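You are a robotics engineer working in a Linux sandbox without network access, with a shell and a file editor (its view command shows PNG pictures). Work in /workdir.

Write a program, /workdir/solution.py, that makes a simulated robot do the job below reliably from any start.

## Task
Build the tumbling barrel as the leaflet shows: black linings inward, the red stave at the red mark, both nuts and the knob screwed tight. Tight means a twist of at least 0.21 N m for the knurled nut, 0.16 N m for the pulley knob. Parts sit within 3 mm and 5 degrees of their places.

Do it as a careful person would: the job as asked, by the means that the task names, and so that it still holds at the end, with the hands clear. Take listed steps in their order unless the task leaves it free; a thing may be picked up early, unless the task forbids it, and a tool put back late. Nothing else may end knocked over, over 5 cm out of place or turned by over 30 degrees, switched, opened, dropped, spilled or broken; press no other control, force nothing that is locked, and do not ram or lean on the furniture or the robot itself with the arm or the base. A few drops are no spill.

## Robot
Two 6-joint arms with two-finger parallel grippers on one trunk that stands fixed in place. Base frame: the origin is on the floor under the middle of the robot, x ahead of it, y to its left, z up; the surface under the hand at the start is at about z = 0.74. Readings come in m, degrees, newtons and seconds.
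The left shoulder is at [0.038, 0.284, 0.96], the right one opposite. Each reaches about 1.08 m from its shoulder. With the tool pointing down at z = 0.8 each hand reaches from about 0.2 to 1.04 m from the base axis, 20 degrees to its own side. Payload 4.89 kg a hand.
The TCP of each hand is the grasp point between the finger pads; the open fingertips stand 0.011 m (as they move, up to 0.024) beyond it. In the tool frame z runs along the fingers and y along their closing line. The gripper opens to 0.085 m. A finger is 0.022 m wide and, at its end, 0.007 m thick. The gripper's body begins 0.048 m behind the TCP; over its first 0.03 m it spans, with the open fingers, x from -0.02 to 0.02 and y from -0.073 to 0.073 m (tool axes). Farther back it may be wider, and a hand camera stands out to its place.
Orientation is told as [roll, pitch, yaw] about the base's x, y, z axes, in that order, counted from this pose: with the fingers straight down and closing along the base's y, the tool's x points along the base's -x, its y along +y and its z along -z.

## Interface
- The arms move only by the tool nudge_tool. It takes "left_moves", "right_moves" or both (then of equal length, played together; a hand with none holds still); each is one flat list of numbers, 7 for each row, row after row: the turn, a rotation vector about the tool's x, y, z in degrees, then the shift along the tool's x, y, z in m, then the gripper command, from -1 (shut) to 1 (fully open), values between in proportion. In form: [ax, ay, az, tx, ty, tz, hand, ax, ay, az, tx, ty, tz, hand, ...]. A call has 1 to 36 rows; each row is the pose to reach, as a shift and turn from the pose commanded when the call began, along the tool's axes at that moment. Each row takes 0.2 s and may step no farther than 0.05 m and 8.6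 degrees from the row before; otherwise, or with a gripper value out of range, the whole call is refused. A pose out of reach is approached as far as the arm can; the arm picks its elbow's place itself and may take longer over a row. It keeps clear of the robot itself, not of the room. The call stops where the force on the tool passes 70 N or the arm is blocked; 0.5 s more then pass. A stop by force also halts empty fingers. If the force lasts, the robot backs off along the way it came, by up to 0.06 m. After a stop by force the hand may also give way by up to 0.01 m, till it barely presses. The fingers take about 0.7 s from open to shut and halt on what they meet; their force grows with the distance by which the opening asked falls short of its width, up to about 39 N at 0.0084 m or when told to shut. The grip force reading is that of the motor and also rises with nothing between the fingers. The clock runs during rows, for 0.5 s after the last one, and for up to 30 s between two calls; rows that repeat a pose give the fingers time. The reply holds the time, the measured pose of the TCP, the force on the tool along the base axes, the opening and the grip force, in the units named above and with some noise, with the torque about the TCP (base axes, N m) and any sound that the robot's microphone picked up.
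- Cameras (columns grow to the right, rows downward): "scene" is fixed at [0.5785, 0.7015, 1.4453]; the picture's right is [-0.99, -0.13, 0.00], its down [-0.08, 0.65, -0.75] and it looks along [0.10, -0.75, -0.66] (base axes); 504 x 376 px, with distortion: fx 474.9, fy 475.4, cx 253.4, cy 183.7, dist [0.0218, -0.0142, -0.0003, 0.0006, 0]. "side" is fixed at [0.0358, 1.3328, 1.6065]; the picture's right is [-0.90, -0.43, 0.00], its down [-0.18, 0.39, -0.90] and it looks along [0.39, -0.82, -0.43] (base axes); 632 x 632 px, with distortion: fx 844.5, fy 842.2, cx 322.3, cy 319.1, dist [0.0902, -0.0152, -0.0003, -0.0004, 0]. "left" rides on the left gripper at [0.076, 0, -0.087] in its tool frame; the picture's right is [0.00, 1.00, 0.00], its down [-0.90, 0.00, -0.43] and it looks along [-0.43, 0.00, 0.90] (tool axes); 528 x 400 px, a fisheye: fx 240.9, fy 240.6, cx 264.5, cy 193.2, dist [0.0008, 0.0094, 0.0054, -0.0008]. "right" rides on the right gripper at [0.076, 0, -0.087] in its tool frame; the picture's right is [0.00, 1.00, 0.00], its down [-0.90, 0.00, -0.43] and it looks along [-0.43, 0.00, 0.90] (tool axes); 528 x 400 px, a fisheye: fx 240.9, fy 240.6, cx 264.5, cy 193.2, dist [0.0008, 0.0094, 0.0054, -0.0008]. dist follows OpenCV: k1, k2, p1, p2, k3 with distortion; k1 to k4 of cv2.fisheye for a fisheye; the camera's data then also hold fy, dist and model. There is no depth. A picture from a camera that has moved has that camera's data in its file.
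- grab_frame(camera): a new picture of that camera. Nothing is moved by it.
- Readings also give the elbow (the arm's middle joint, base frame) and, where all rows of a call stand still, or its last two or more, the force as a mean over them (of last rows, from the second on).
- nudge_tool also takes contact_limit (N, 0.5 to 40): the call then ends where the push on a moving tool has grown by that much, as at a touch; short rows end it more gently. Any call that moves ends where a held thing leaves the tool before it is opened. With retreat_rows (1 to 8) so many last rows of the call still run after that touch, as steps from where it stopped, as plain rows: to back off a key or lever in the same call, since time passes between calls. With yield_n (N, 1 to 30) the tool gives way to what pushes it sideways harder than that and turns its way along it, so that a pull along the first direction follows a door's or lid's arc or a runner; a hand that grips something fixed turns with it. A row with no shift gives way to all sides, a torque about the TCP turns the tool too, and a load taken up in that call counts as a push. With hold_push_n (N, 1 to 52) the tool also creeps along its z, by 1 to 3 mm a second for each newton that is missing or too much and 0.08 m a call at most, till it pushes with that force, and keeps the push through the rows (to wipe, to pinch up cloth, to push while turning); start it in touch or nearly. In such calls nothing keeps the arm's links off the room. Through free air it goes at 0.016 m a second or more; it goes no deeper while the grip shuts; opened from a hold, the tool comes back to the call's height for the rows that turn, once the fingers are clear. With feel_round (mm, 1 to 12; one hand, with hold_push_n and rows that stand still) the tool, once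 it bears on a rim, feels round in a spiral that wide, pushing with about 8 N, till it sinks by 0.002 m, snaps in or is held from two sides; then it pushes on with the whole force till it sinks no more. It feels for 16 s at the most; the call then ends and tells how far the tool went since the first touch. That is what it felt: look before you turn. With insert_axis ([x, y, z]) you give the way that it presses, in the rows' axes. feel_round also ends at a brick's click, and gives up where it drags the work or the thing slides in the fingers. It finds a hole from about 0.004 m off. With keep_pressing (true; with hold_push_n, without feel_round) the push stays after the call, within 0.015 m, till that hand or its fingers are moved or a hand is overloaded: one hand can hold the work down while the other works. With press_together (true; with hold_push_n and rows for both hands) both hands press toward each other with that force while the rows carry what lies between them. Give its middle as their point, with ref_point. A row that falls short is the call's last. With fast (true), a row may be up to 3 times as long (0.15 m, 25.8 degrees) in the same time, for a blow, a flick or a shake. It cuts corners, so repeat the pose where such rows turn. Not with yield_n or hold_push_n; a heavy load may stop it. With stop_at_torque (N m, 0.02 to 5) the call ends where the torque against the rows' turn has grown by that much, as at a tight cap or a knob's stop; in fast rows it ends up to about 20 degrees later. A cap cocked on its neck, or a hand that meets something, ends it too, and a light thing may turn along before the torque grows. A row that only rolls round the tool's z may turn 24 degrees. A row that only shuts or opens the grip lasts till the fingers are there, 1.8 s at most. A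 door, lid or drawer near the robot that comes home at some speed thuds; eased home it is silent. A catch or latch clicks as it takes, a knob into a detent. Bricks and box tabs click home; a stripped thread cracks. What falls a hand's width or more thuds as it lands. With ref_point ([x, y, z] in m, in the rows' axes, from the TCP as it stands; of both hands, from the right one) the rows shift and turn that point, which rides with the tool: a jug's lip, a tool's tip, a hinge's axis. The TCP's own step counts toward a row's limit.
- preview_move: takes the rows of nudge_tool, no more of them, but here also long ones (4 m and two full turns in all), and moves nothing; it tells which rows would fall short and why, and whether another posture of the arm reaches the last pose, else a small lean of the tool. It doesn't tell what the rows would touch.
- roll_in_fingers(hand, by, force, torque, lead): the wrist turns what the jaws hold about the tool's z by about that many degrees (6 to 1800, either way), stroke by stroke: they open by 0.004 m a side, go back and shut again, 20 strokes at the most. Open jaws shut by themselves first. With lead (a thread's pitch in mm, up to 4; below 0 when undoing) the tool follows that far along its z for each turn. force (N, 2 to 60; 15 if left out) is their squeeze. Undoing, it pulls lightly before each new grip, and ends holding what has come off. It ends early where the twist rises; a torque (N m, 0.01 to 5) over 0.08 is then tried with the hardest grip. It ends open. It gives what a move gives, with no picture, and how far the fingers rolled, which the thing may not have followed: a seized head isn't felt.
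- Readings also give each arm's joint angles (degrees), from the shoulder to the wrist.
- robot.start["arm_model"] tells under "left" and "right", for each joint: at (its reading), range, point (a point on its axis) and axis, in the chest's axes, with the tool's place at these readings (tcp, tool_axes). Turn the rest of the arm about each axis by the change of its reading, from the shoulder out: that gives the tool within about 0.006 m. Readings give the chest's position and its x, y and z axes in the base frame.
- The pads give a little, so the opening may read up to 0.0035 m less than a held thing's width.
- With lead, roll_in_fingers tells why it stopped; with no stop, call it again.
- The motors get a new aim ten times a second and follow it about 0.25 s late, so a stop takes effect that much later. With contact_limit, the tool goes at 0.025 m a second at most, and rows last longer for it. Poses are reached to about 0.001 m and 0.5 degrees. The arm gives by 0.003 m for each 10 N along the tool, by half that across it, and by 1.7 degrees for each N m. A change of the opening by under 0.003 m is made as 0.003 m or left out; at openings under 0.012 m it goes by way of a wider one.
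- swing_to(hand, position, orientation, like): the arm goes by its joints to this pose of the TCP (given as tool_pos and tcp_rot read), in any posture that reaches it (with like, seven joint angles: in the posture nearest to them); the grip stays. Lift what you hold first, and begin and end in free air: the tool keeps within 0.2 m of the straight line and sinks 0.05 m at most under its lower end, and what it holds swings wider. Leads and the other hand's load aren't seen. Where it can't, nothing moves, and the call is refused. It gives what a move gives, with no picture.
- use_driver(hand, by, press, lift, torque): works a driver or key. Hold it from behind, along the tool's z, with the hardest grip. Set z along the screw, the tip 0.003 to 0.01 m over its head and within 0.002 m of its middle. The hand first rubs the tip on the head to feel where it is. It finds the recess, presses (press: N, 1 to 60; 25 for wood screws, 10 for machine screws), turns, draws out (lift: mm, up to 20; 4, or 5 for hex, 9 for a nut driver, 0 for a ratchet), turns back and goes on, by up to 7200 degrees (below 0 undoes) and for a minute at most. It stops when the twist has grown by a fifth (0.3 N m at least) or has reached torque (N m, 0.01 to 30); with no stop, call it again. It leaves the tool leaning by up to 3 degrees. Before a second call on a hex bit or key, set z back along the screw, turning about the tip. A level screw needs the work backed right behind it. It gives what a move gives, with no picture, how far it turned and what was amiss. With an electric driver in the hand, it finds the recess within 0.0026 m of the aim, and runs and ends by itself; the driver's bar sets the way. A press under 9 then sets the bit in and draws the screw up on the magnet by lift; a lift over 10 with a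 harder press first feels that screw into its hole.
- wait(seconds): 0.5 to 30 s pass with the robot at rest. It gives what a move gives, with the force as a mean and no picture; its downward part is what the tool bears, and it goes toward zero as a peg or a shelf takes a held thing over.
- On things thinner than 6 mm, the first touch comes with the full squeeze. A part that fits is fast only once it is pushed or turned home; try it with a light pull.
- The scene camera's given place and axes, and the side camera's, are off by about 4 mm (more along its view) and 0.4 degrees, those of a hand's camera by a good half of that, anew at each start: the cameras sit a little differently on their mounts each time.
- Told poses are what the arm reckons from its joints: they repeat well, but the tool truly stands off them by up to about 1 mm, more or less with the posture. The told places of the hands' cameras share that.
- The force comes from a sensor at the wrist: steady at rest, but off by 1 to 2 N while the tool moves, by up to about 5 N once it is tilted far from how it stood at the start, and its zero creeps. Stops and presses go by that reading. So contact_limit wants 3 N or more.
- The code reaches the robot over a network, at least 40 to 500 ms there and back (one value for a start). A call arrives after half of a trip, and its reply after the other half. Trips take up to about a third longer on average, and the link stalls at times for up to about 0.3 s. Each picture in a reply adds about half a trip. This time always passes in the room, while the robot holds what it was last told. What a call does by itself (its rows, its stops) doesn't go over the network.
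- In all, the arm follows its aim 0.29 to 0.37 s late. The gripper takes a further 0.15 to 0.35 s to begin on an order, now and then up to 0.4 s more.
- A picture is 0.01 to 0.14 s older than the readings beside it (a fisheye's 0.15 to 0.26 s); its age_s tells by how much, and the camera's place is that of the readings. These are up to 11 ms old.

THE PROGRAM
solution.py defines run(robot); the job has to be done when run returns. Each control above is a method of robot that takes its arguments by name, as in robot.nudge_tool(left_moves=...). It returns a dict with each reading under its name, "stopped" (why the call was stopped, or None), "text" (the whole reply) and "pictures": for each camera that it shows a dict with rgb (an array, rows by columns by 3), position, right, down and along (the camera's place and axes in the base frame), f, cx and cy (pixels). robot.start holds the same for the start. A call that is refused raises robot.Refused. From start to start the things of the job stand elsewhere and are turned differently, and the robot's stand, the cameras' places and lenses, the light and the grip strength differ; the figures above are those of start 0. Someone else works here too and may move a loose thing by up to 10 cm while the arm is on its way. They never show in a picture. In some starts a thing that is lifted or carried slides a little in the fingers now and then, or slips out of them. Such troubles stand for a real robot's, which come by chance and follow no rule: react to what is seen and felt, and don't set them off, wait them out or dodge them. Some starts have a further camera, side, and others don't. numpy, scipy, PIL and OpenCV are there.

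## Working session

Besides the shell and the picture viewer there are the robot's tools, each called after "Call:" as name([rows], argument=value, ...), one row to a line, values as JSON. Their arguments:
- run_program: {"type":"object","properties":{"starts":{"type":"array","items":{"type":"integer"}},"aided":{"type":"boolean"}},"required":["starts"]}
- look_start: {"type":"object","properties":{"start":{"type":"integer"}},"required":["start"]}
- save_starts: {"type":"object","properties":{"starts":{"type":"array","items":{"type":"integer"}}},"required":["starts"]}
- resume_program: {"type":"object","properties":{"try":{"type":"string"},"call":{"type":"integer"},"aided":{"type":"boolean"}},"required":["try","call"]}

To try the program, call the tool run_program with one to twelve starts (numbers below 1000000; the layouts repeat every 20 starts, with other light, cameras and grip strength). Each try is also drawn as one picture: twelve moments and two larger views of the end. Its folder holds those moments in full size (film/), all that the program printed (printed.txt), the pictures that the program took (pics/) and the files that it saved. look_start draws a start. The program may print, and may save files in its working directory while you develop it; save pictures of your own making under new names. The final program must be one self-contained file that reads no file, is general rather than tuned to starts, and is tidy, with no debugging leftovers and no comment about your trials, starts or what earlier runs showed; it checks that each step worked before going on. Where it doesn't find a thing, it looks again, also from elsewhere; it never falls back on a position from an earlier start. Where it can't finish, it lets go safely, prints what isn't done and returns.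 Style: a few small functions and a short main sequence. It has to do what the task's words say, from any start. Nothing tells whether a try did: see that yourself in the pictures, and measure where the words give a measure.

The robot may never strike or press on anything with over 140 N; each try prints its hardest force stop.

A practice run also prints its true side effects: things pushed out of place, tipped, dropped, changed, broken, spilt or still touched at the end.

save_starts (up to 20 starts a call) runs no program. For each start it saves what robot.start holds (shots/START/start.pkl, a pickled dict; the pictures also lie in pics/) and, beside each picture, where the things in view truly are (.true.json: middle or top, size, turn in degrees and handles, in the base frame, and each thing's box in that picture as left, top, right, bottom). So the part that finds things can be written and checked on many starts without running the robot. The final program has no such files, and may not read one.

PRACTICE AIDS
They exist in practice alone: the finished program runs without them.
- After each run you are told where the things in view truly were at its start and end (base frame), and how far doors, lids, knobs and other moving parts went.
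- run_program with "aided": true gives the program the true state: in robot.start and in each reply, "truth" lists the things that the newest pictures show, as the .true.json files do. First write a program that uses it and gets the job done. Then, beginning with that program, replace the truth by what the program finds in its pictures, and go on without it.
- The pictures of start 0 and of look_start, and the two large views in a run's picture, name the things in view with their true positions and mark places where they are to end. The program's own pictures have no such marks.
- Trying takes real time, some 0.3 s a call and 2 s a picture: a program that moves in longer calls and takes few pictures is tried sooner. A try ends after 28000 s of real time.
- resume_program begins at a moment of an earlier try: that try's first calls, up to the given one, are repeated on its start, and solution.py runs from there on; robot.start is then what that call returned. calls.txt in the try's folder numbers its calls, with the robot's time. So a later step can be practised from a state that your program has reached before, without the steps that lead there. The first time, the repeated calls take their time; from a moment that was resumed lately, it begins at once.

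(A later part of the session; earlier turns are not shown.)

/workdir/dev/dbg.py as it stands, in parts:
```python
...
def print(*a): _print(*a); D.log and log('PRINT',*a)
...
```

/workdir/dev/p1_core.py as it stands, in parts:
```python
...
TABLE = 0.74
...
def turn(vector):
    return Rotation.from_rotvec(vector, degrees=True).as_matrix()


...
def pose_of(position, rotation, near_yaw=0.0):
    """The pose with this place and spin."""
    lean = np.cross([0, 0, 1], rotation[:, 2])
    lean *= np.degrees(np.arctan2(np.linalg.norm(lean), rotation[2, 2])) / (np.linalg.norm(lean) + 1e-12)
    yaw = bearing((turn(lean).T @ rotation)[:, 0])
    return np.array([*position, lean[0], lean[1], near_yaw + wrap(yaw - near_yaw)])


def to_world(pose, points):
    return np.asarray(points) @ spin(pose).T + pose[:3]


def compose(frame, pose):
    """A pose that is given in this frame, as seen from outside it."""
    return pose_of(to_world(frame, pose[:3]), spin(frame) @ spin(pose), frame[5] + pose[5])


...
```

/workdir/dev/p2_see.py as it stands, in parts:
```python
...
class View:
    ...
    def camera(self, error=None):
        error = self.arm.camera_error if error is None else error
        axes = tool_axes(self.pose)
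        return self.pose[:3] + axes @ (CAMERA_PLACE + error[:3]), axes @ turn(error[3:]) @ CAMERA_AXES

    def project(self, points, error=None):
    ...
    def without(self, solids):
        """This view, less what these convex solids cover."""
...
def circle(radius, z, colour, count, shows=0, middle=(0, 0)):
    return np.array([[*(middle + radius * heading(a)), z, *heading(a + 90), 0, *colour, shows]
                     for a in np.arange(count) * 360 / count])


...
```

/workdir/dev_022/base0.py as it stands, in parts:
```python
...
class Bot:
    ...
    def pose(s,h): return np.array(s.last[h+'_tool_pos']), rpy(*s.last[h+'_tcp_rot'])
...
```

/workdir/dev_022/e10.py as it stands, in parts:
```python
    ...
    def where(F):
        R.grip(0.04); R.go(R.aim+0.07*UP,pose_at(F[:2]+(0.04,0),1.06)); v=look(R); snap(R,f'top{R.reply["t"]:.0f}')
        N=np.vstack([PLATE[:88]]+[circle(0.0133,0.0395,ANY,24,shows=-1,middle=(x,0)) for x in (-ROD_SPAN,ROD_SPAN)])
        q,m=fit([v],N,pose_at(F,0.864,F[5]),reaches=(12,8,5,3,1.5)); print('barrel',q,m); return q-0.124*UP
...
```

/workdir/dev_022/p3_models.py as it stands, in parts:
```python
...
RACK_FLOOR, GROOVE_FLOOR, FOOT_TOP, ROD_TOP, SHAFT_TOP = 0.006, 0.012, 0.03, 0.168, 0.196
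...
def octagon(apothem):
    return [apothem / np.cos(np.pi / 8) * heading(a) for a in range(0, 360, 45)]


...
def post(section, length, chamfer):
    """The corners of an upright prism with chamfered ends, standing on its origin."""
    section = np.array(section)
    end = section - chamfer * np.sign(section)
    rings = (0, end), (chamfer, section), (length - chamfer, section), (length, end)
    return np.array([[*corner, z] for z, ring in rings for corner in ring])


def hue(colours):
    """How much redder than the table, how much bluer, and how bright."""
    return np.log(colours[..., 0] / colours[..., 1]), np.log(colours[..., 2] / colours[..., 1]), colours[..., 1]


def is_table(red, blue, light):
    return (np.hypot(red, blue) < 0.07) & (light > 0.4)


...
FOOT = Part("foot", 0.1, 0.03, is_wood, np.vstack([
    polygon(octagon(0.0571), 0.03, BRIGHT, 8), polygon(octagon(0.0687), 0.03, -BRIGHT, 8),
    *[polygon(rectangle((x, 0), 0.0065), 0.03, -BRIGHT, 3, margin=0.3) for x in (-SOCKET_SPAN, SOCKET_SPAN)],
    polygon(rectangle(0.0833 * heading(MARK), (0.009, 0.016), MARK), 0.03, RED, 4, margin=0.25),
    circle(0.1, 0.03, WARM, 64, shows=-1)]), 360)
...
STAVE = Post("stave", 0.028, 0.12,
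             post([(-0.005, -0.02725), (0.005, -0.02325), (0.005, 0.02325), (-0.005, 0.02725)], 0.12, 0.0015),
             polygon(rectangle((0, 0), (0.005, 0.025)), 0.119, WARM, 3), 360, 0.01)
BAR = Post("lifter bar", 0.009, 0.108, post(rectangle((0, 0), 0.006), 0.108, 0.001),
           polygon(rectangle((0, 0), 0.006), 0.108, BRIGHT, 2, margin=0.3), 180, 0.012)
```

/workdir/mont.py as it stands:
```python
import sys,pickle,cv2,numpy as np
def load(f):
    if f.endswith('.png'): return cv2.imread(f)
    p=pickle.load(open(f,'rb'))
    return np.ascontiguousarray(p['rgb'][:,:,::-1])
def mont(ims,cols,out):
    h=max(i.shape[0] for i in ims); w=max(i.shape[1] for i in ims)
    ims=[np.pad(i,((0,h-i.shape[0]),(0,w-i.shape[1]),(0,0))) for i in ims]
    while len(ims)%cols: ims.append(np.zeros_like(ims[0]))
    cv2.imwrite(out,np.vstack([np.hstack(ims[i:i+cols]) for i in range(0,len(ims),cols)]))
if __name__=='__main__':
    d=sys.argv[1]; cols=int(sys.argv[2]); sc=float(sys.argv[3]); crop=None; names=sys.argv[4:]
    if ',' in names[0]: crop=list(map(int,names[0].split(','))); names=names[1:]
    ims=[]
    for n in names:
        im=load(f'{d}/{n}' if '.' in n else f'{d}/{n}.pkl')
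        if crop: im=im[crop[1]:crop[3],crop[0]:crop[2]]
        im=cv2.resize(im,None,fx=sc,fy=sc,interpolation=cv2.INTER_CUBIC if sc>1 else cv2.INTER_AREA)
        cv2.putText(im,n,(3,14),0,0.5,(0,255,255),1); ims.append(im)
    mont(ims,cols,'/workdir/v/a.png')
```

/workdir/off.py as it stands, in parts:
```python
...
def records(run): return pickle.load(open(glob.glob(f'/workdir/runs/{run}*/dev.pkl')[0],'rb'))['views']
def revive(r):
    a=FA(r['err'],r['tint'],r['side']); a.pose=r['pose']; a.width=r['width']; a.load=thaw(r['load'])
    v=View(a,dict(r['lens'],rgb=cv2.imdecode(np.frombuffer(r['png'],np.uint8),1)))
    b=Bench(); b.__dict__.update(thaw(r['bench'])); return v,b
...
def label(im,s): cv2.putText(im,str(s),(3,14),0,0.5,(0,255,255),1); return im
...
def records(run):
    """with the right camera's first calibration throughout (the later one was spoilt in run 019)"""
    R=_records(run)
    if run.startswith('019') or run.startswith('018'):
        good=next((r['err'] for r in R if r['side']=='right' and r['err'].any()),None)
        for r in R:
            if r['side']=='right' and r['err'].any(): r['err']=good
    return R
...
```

View /workdir/v/a.png

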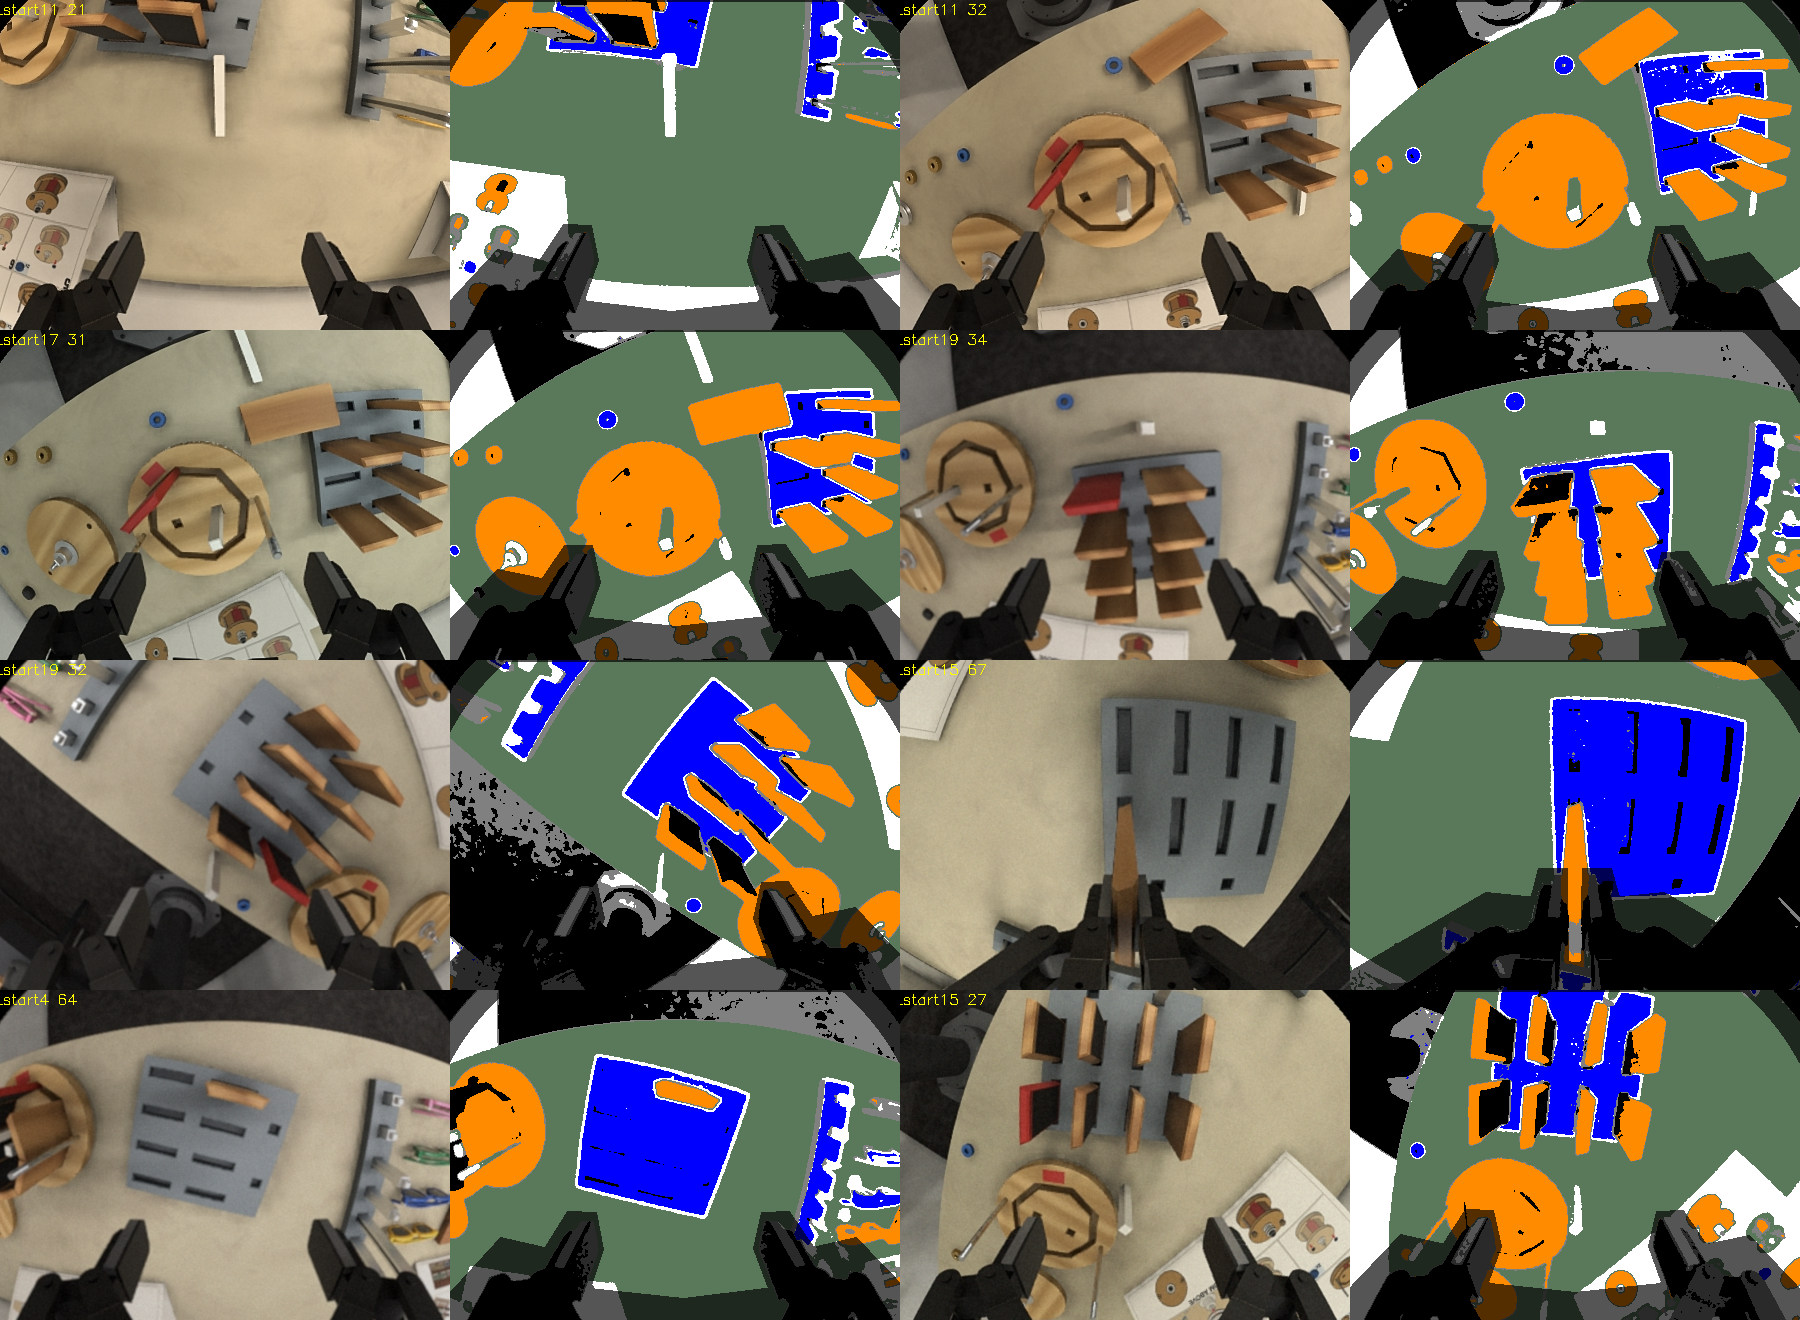

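```bash
cd /workdir; cat > f36.py <<'E'
from off import *
import time
def solids_of(things):
    return [to_world(pose, kind.corners if isinstance(kind, Post) else post(octagon(kind.radius), kind.height + 0.001, 0)) for kind, pose in things]
def evidence(view, bench, kind):
    """How much each pixel speaks for a post's plain faces, and for a stave's lining or a bar's shaded sides."""
    red, blue, light = hue(cv2.GaussianBlur(view.rgb, (0, 0), 0.7))
    things = [(k, compose(bench.rack, slot)) for k, slot in bench.stock] + bench.loose + [(FOOT, bench.foot)]
    things += [(k, compose(bench.foot, seat)) for k, seat in bench.built]
    if kind is STAVE:
        plain, dark = (red - blue > 0.18) & (light > 0.1), (light < 0.3) & (red - blue < 0.3)
        maps = 2.0 * np.dstack([plain, dark]) - 1
        maps[..., 0] -= 0.9 * (plain & ~view.without(solids_of(things)).clear)
        _, ground = None, None
    else:
        white = (blue - red > 0.04) & (blue - red < 0.25) & (light > 0.45)
        white = white - ndimage.grey_opening(1.0 * white, 25)
        maps = np.dstack([2 * white * (light > 1) - 1, 1.3 * white + 0.9 * is_table(red, blue, light) * ~(white > 0) - 1])
    maps *= view.without(solids_of([t for t in things if isinstance(t[0], Post)])).clear[..., None]
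    return cv2.GaussianBlur(maps.astype(np.float32), (0, 0), 1.2)

def find_post(views, bench, kind, near):
    random, half = np.random.default_rng(0), np.ptp(kind.corners, axis=0) / 2
    if kind is STAVE: half = np.array([.005,.0255,.06])
    axis = random.choice(3, 160, p=(1 / half ** 0.5) / np.sum(1 / half ** 0.5))
    normals = np.eye(3)[axis] * random.choice([-1, 1], (160, 1))
    points = np.where(normals, normals, random.uniform(-1, 1, (160, 3))) * half
    areas = np.array([np.prod(half)/half@np.abs(n)/np.sum((normals==n).all(1)) for n in normals])*4
    maps = [evidence(view, bench, kind) for view in views]

    def score(middles, turns, count=160):
        places, outward = middles[:, None] + points[:count] @ turns.transpose(0, 2, 1), normals[:count] @ turns.transpose(0, 2, 1)
        second = normals[:count, 0] > 0 if kind is STAVE else outward[..., 2] < 0.6
        total = 0
        for view, speaks in zip(views, maps):
            rays = view.camera()[0] - places
            size = areas[:count] * np.maximum(np.sum(outward * rays, -1), 0) / np.linalg.norm(rays, axis=-1)
            found = cv2.remap(speaks, view.project(places).astype(np.float32), None, cv2.INTER_LINEAR)
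            total += np.sum(size * np.where(second, found[..., 1], found[..., 0]), 1)
        low = middles[:, 2] - np.abs(turns[:, 2]) @ half - TABLE
        return total / (4 * half[1] * half[2] * len(views)) - 50 * np.maximum(-low, 0) - 50 * np.maximum(low - FOOT_TOP, 0)

    n = 20000
    tilt = np.where(random.random(n) < 0.3, 0, random.choice([-90, 90], n) + random.normal(0, 10, n) * random.integers(0, 2, n))
    turns = Rotation.from_euler("yz", np.stack([tilt, random.uniform(0, 360, n)], 1), degrees=True).as_matrix()
    middles = np.insert(near[:2] + random.normal(0, 0.07, (n, 2)), 2, TABLE + np.abs(turns[:, 2]) @ half, 1)
    middles[:, 2] += bench.ground(middles, 0) * ((tilt == 0) | (np.abs(tilt) == 90))
    scores = score(middles, turns, 40)
    for keep, spread in zip(np.geomspace(120, 3, 26).astype(int), np.geomspace(1, 0.04, 26)):
        best = np.argsort(-scores)[:keep]
        change = random.normal(0, spread, (keep, 1200 // keep, 6)) * (random.random((keep, 1200 // keep, 6)) < 0.5)
        change[:, 0] = 0
        tried_m = middles[best, None] + 0.01 * change[..., :3]
        tried_t = turns[best, None] @ turn(change[..., 3:].reshape(-1, 3) * (10, 10, 20)).reshape(keep, -1, 3, 3)
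        s = score(tried_m.reshape(-1, 3), tried_t.reshape(-1, 3, 3)).reshape(keep, -1)
        pick = np.arange(keep), s.argmax(1)
        middles, turns, scores = tried_m[pick], tried_t[pick], s[pick]
    b = scores.argmax(); R = turns[b]
    if R[2, 2] < 0: R = R @ turn([180, 0, 0])
    return pose_of(middles[b] - R[:, 2] * half[2], R), scores[b]

def sets(runs):
    for run in runs:
        R=[r for r in records(run) if r['who']=='views_round']
        for i in range(0,len(R)-4,5): yield run,R[i:i+5]
def draw(v,kind,pose,size=300):
    im=np.ascontiguousarray(v.lens['rgb'][:,:,::-1]).copy(); uv=v.project(to_world(pose,kind.corners)); c=uv.mean(0); h=max(np.ptp(uv,axis=0).max()*.7,40)
    sc=size/2/h; M=np.array([[sc,0,size/2-sc*c[0]],[0,sc,size/2-sc*c[1]]]); im=cv2.warpAffine(im,M,(size,size),flags=cv2.INTER_CUBIC)
    for j,p in enumerate(uv): cv2.circle(im,tuple((p*sc+M[:,2]).astype(int)),2,(0,255,0) if kind.corners[j,0]<0 else (255,0,255),-1)
    return im
if __name__=='__main__':
    ims=[]
    for run,S in sets(sys.argv[1:]):
        V=[revive(r)[0] for r in S]; b=revive(S[0])[1]; kind,near=b.stray
        t=time.time(); pose,s=find_post(V,b,kind,near); c=to_world(pose,[0,0,kind.height/2])
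        T=[x for r in S for x in r['truth'] or [] if kind.name in x['name'] and 'holder' not in x['name']]; T=min(T,key=lambda x:np.linalg.norm(x['centre']-c))
        print(run,S[0]['n'],kind.name,'score %.2f'%s,'err',((c-T['centre'])*1000).round(1),'tilt %.1f'%np.linalg.norm(pose[3:5]),T['tilt'],'yaw %.0f'%pose[5],T.get('turned',T.get('turn_deg')),'%.0fs'%(time.time()-t))
        ims+=[label(draw(V[j],kind,pose),run[4:]+' %d'%S[j]['n']) for j in (0,3)]
    mont(ims,6,'v/a.png')
E
python3 f36.py 027_start11 027_start17 026_start15 026_start11 028_start4 028_start15 028_start19
```

```text
027_start11 19 lifter bar score 0.82 err [-2.5  0.6  2.8] tilt 76.9 77 yaw 90 None 2s
027_start11 30 stave score 0.84 err [-2.3  2.3 -5.1] tilt 88.3 90 yaw 104 None 2s
027_start11 44 stave score 0.85 err [-0.3 -1.4  3.2] tilt 88.9 90 yaw -69 None 2s
027_start17 19 lifter bar score 0.83 err [3.  0.9 2.2] tilt 89.5 90 yaw 4 None 2s
027_start17 29 stave score 0.92 err [-0.3  0.5  1.9] tilt 74.0 75 yaw 88 None 2s
027_start17 43 stave score 0.56 err [-3.2 -1.1 -0.9] tilt 78.5 75 yaw 97 None 2s
027_start17 53 stave score 0.86 err [-3.4 -1.2 -2.5] tilt 84.1 78 yaw 104 None 2s
027_start17 59 stave score 0.91 err [0.5 2.1 4.6] tilt 83.6 78 yaw 99 None 2sTraceback (most recent call last):
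  File "/workdir/f36.py", line 74, in <module>
    V=[revive(r)[0] for r in S]; b=revive(S[0])[1]; kind,near=b.stray
                                                    ^^^^^^^^^
TypeError: cannot unpack non-iterable NoneType object
```

View /workdir/v/a.png

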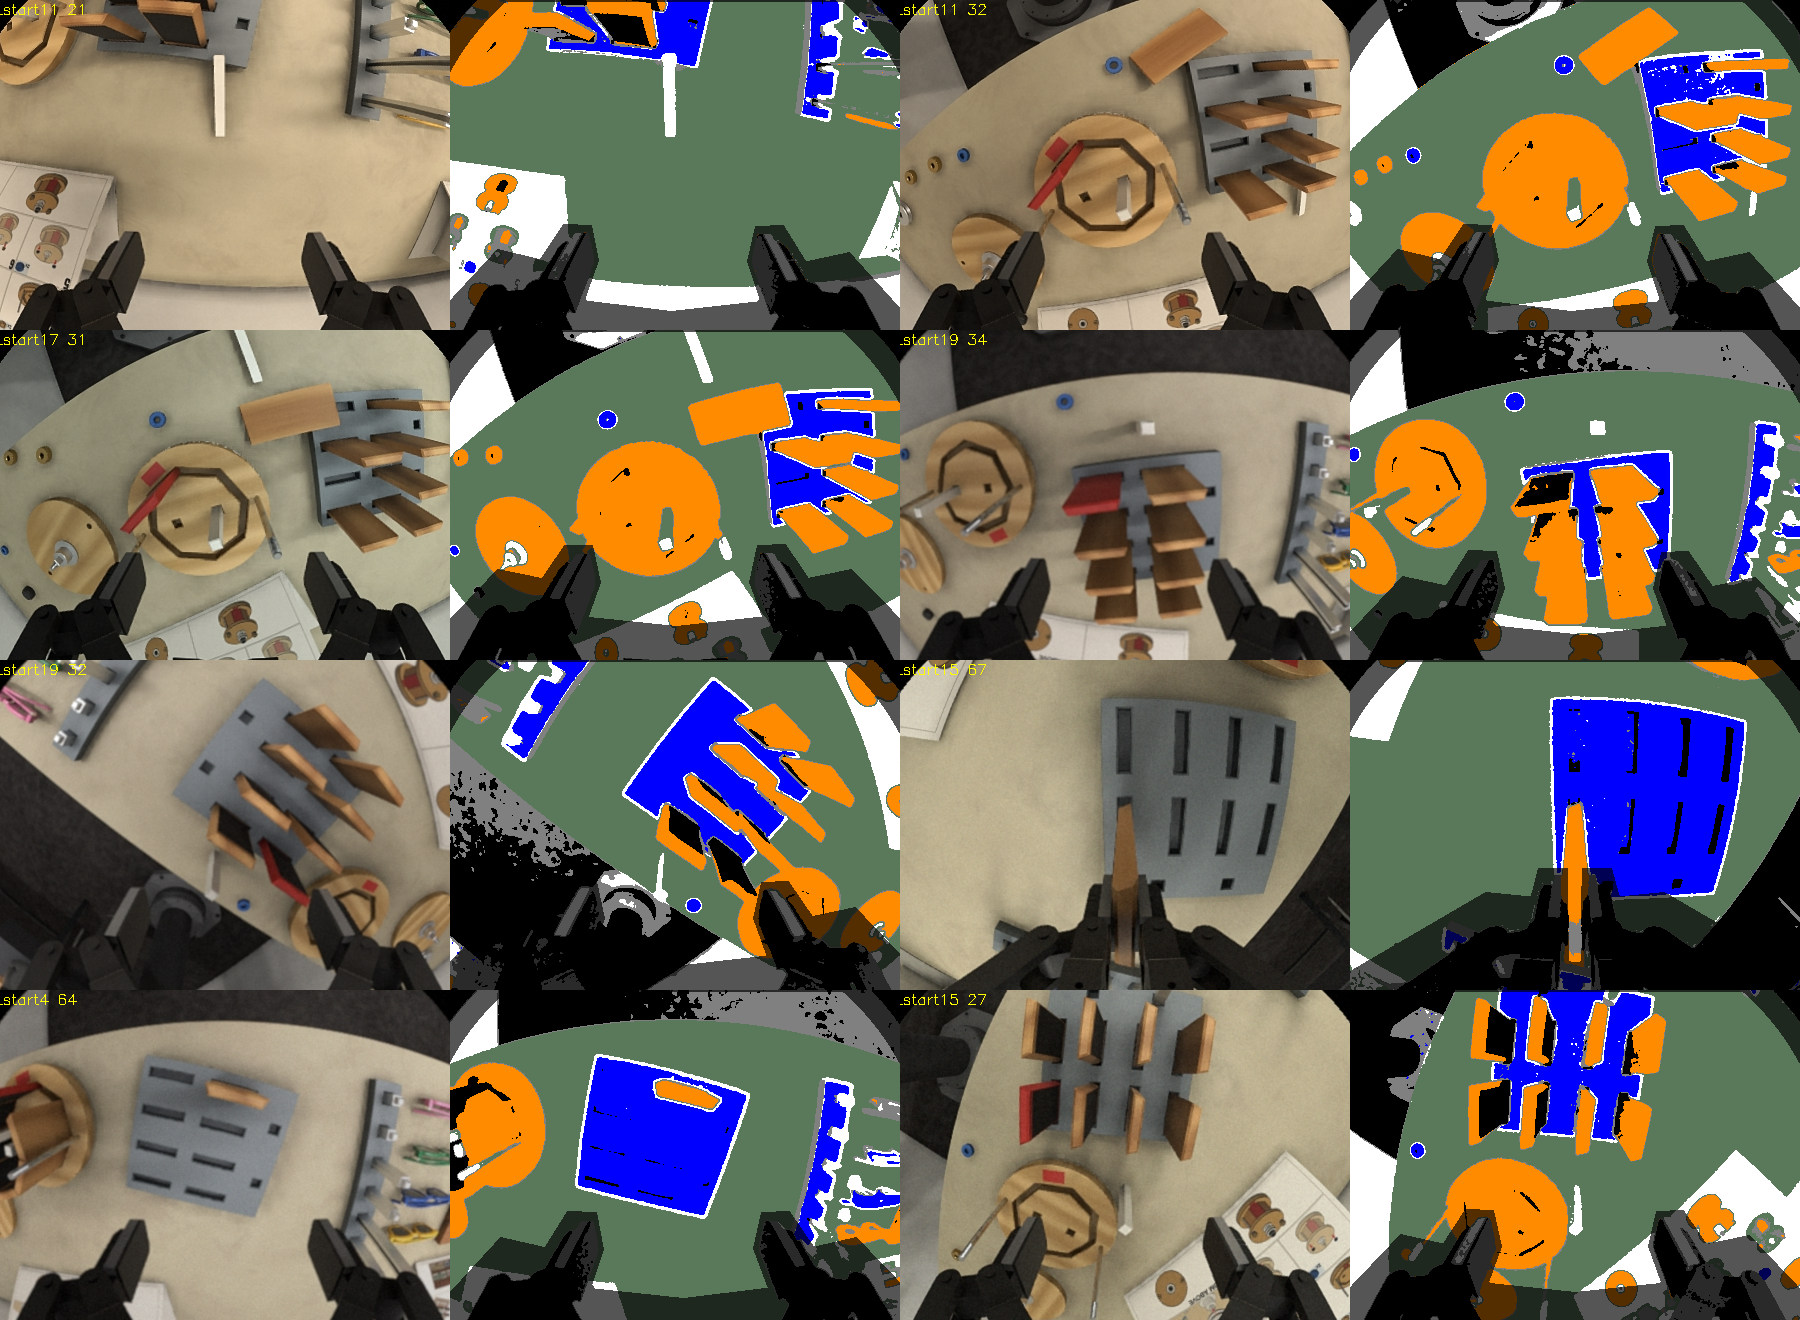

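```bash
cd /workdir; python3 - <<'E'
s=open('f36.py').read()
s=s.replace("160, p=","1500, p=").replace("(160, 1)","(1500, 1)").replace("(160, 3)","(1500, 3)")
s=s.replace("size = areas[:count] * np.maximum(np.sum(outward * rays, -1), 0) / np.linalg.norm(rays, axis=-1)","size = 1500/count*areas[:count] * np.maximum(np.sum(outward * rays, -1), 0) / np.linalg.norm(rays, axis=-1) ** 3 * 0.1")
s=s.replace("(keep, 1200 // keep, 6)","(keep, 12+60//keep, 6)").replace("tried_t.reshape(-1, 3, 3))","tried_t.reshape(-1, 3, 3), min(1500,8000//keep))")
s=s.replace("np.geomspace(120, 3, 26).astype(int), np.geomspace(1, 0.04, 26)","np.geomspace(120, 1, 45).astype(int), np.geomspace(1, 0.03, 45)")
s=s.replace("kind,near=b.stray","kind,near=b.stray or (STAVE if '11' in run else BAR,np.mean([r['pose'] for r in S],0))")
open('f36.py','w').write(s)
E
python3 f36.py 027_start11 027_start17 026_start15 026_start11 028_start4 028_start15 028_start19
```

```text
027_start11 19 lifter bar score 0.69 err [-0.2  1.1  3. ] tilt 77.9 77 yaw -1 None 2s
027_start11 30 stave score 0.68 err [-1.9 -0.6  1.7] tilt 88.4 90 yaw 84 None 3s
027_start11 44 stave score 0.76 err [-0.5 -0.3  5.1] tilt 88.9 90 yaw -73 None 3s
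027_start17 19 lifter bar score 0.65 err [1.6 0.6 2.9] tilt 89.2 90 yaw -177 None 3s
027_start17 29 stave score 0.79 err [-0.3 -0.7  4.7] tilt 74.4 75 yaw 87 None 3s
027_start17 43 stave score 0.43 err [ 0.5 -1.3  4.9] tilt 73.5 75 yaw 92 None 2s
027_start17 53 stave score 0.73 err [0.9 1.2 5.5] tilt 80.3 78 yaw 98 None 2s
027_start17 59 stave score 0.79 err [0.4 2.4 6.6] tilt 82.1 78 yaw 99 None 2s
026_start15 26 lifter bar score 0.22 err [179.5  87.8 -47.2] tilt 90.0 0 yaw -91 None 2s
026_start11 59 stave score 0.48 err [-155.   -84.     1.4] tilt 72.2 0 yaw 67 None 3s
028_start4 62 stave score 0.61 err [-126.7  126.6  -11.3] tilt 69.9 0 yaw -73 None 3s
028_start15 61 stave score 0.22 err [0.3 0.1 0.5] tilt 2.2 0 yaw -126 None 3s
028_start19 32 lifter bar score 0.12 err [-2.3  4.1  0.7] tilt 4.3 0 yaw -157 None 3s
```

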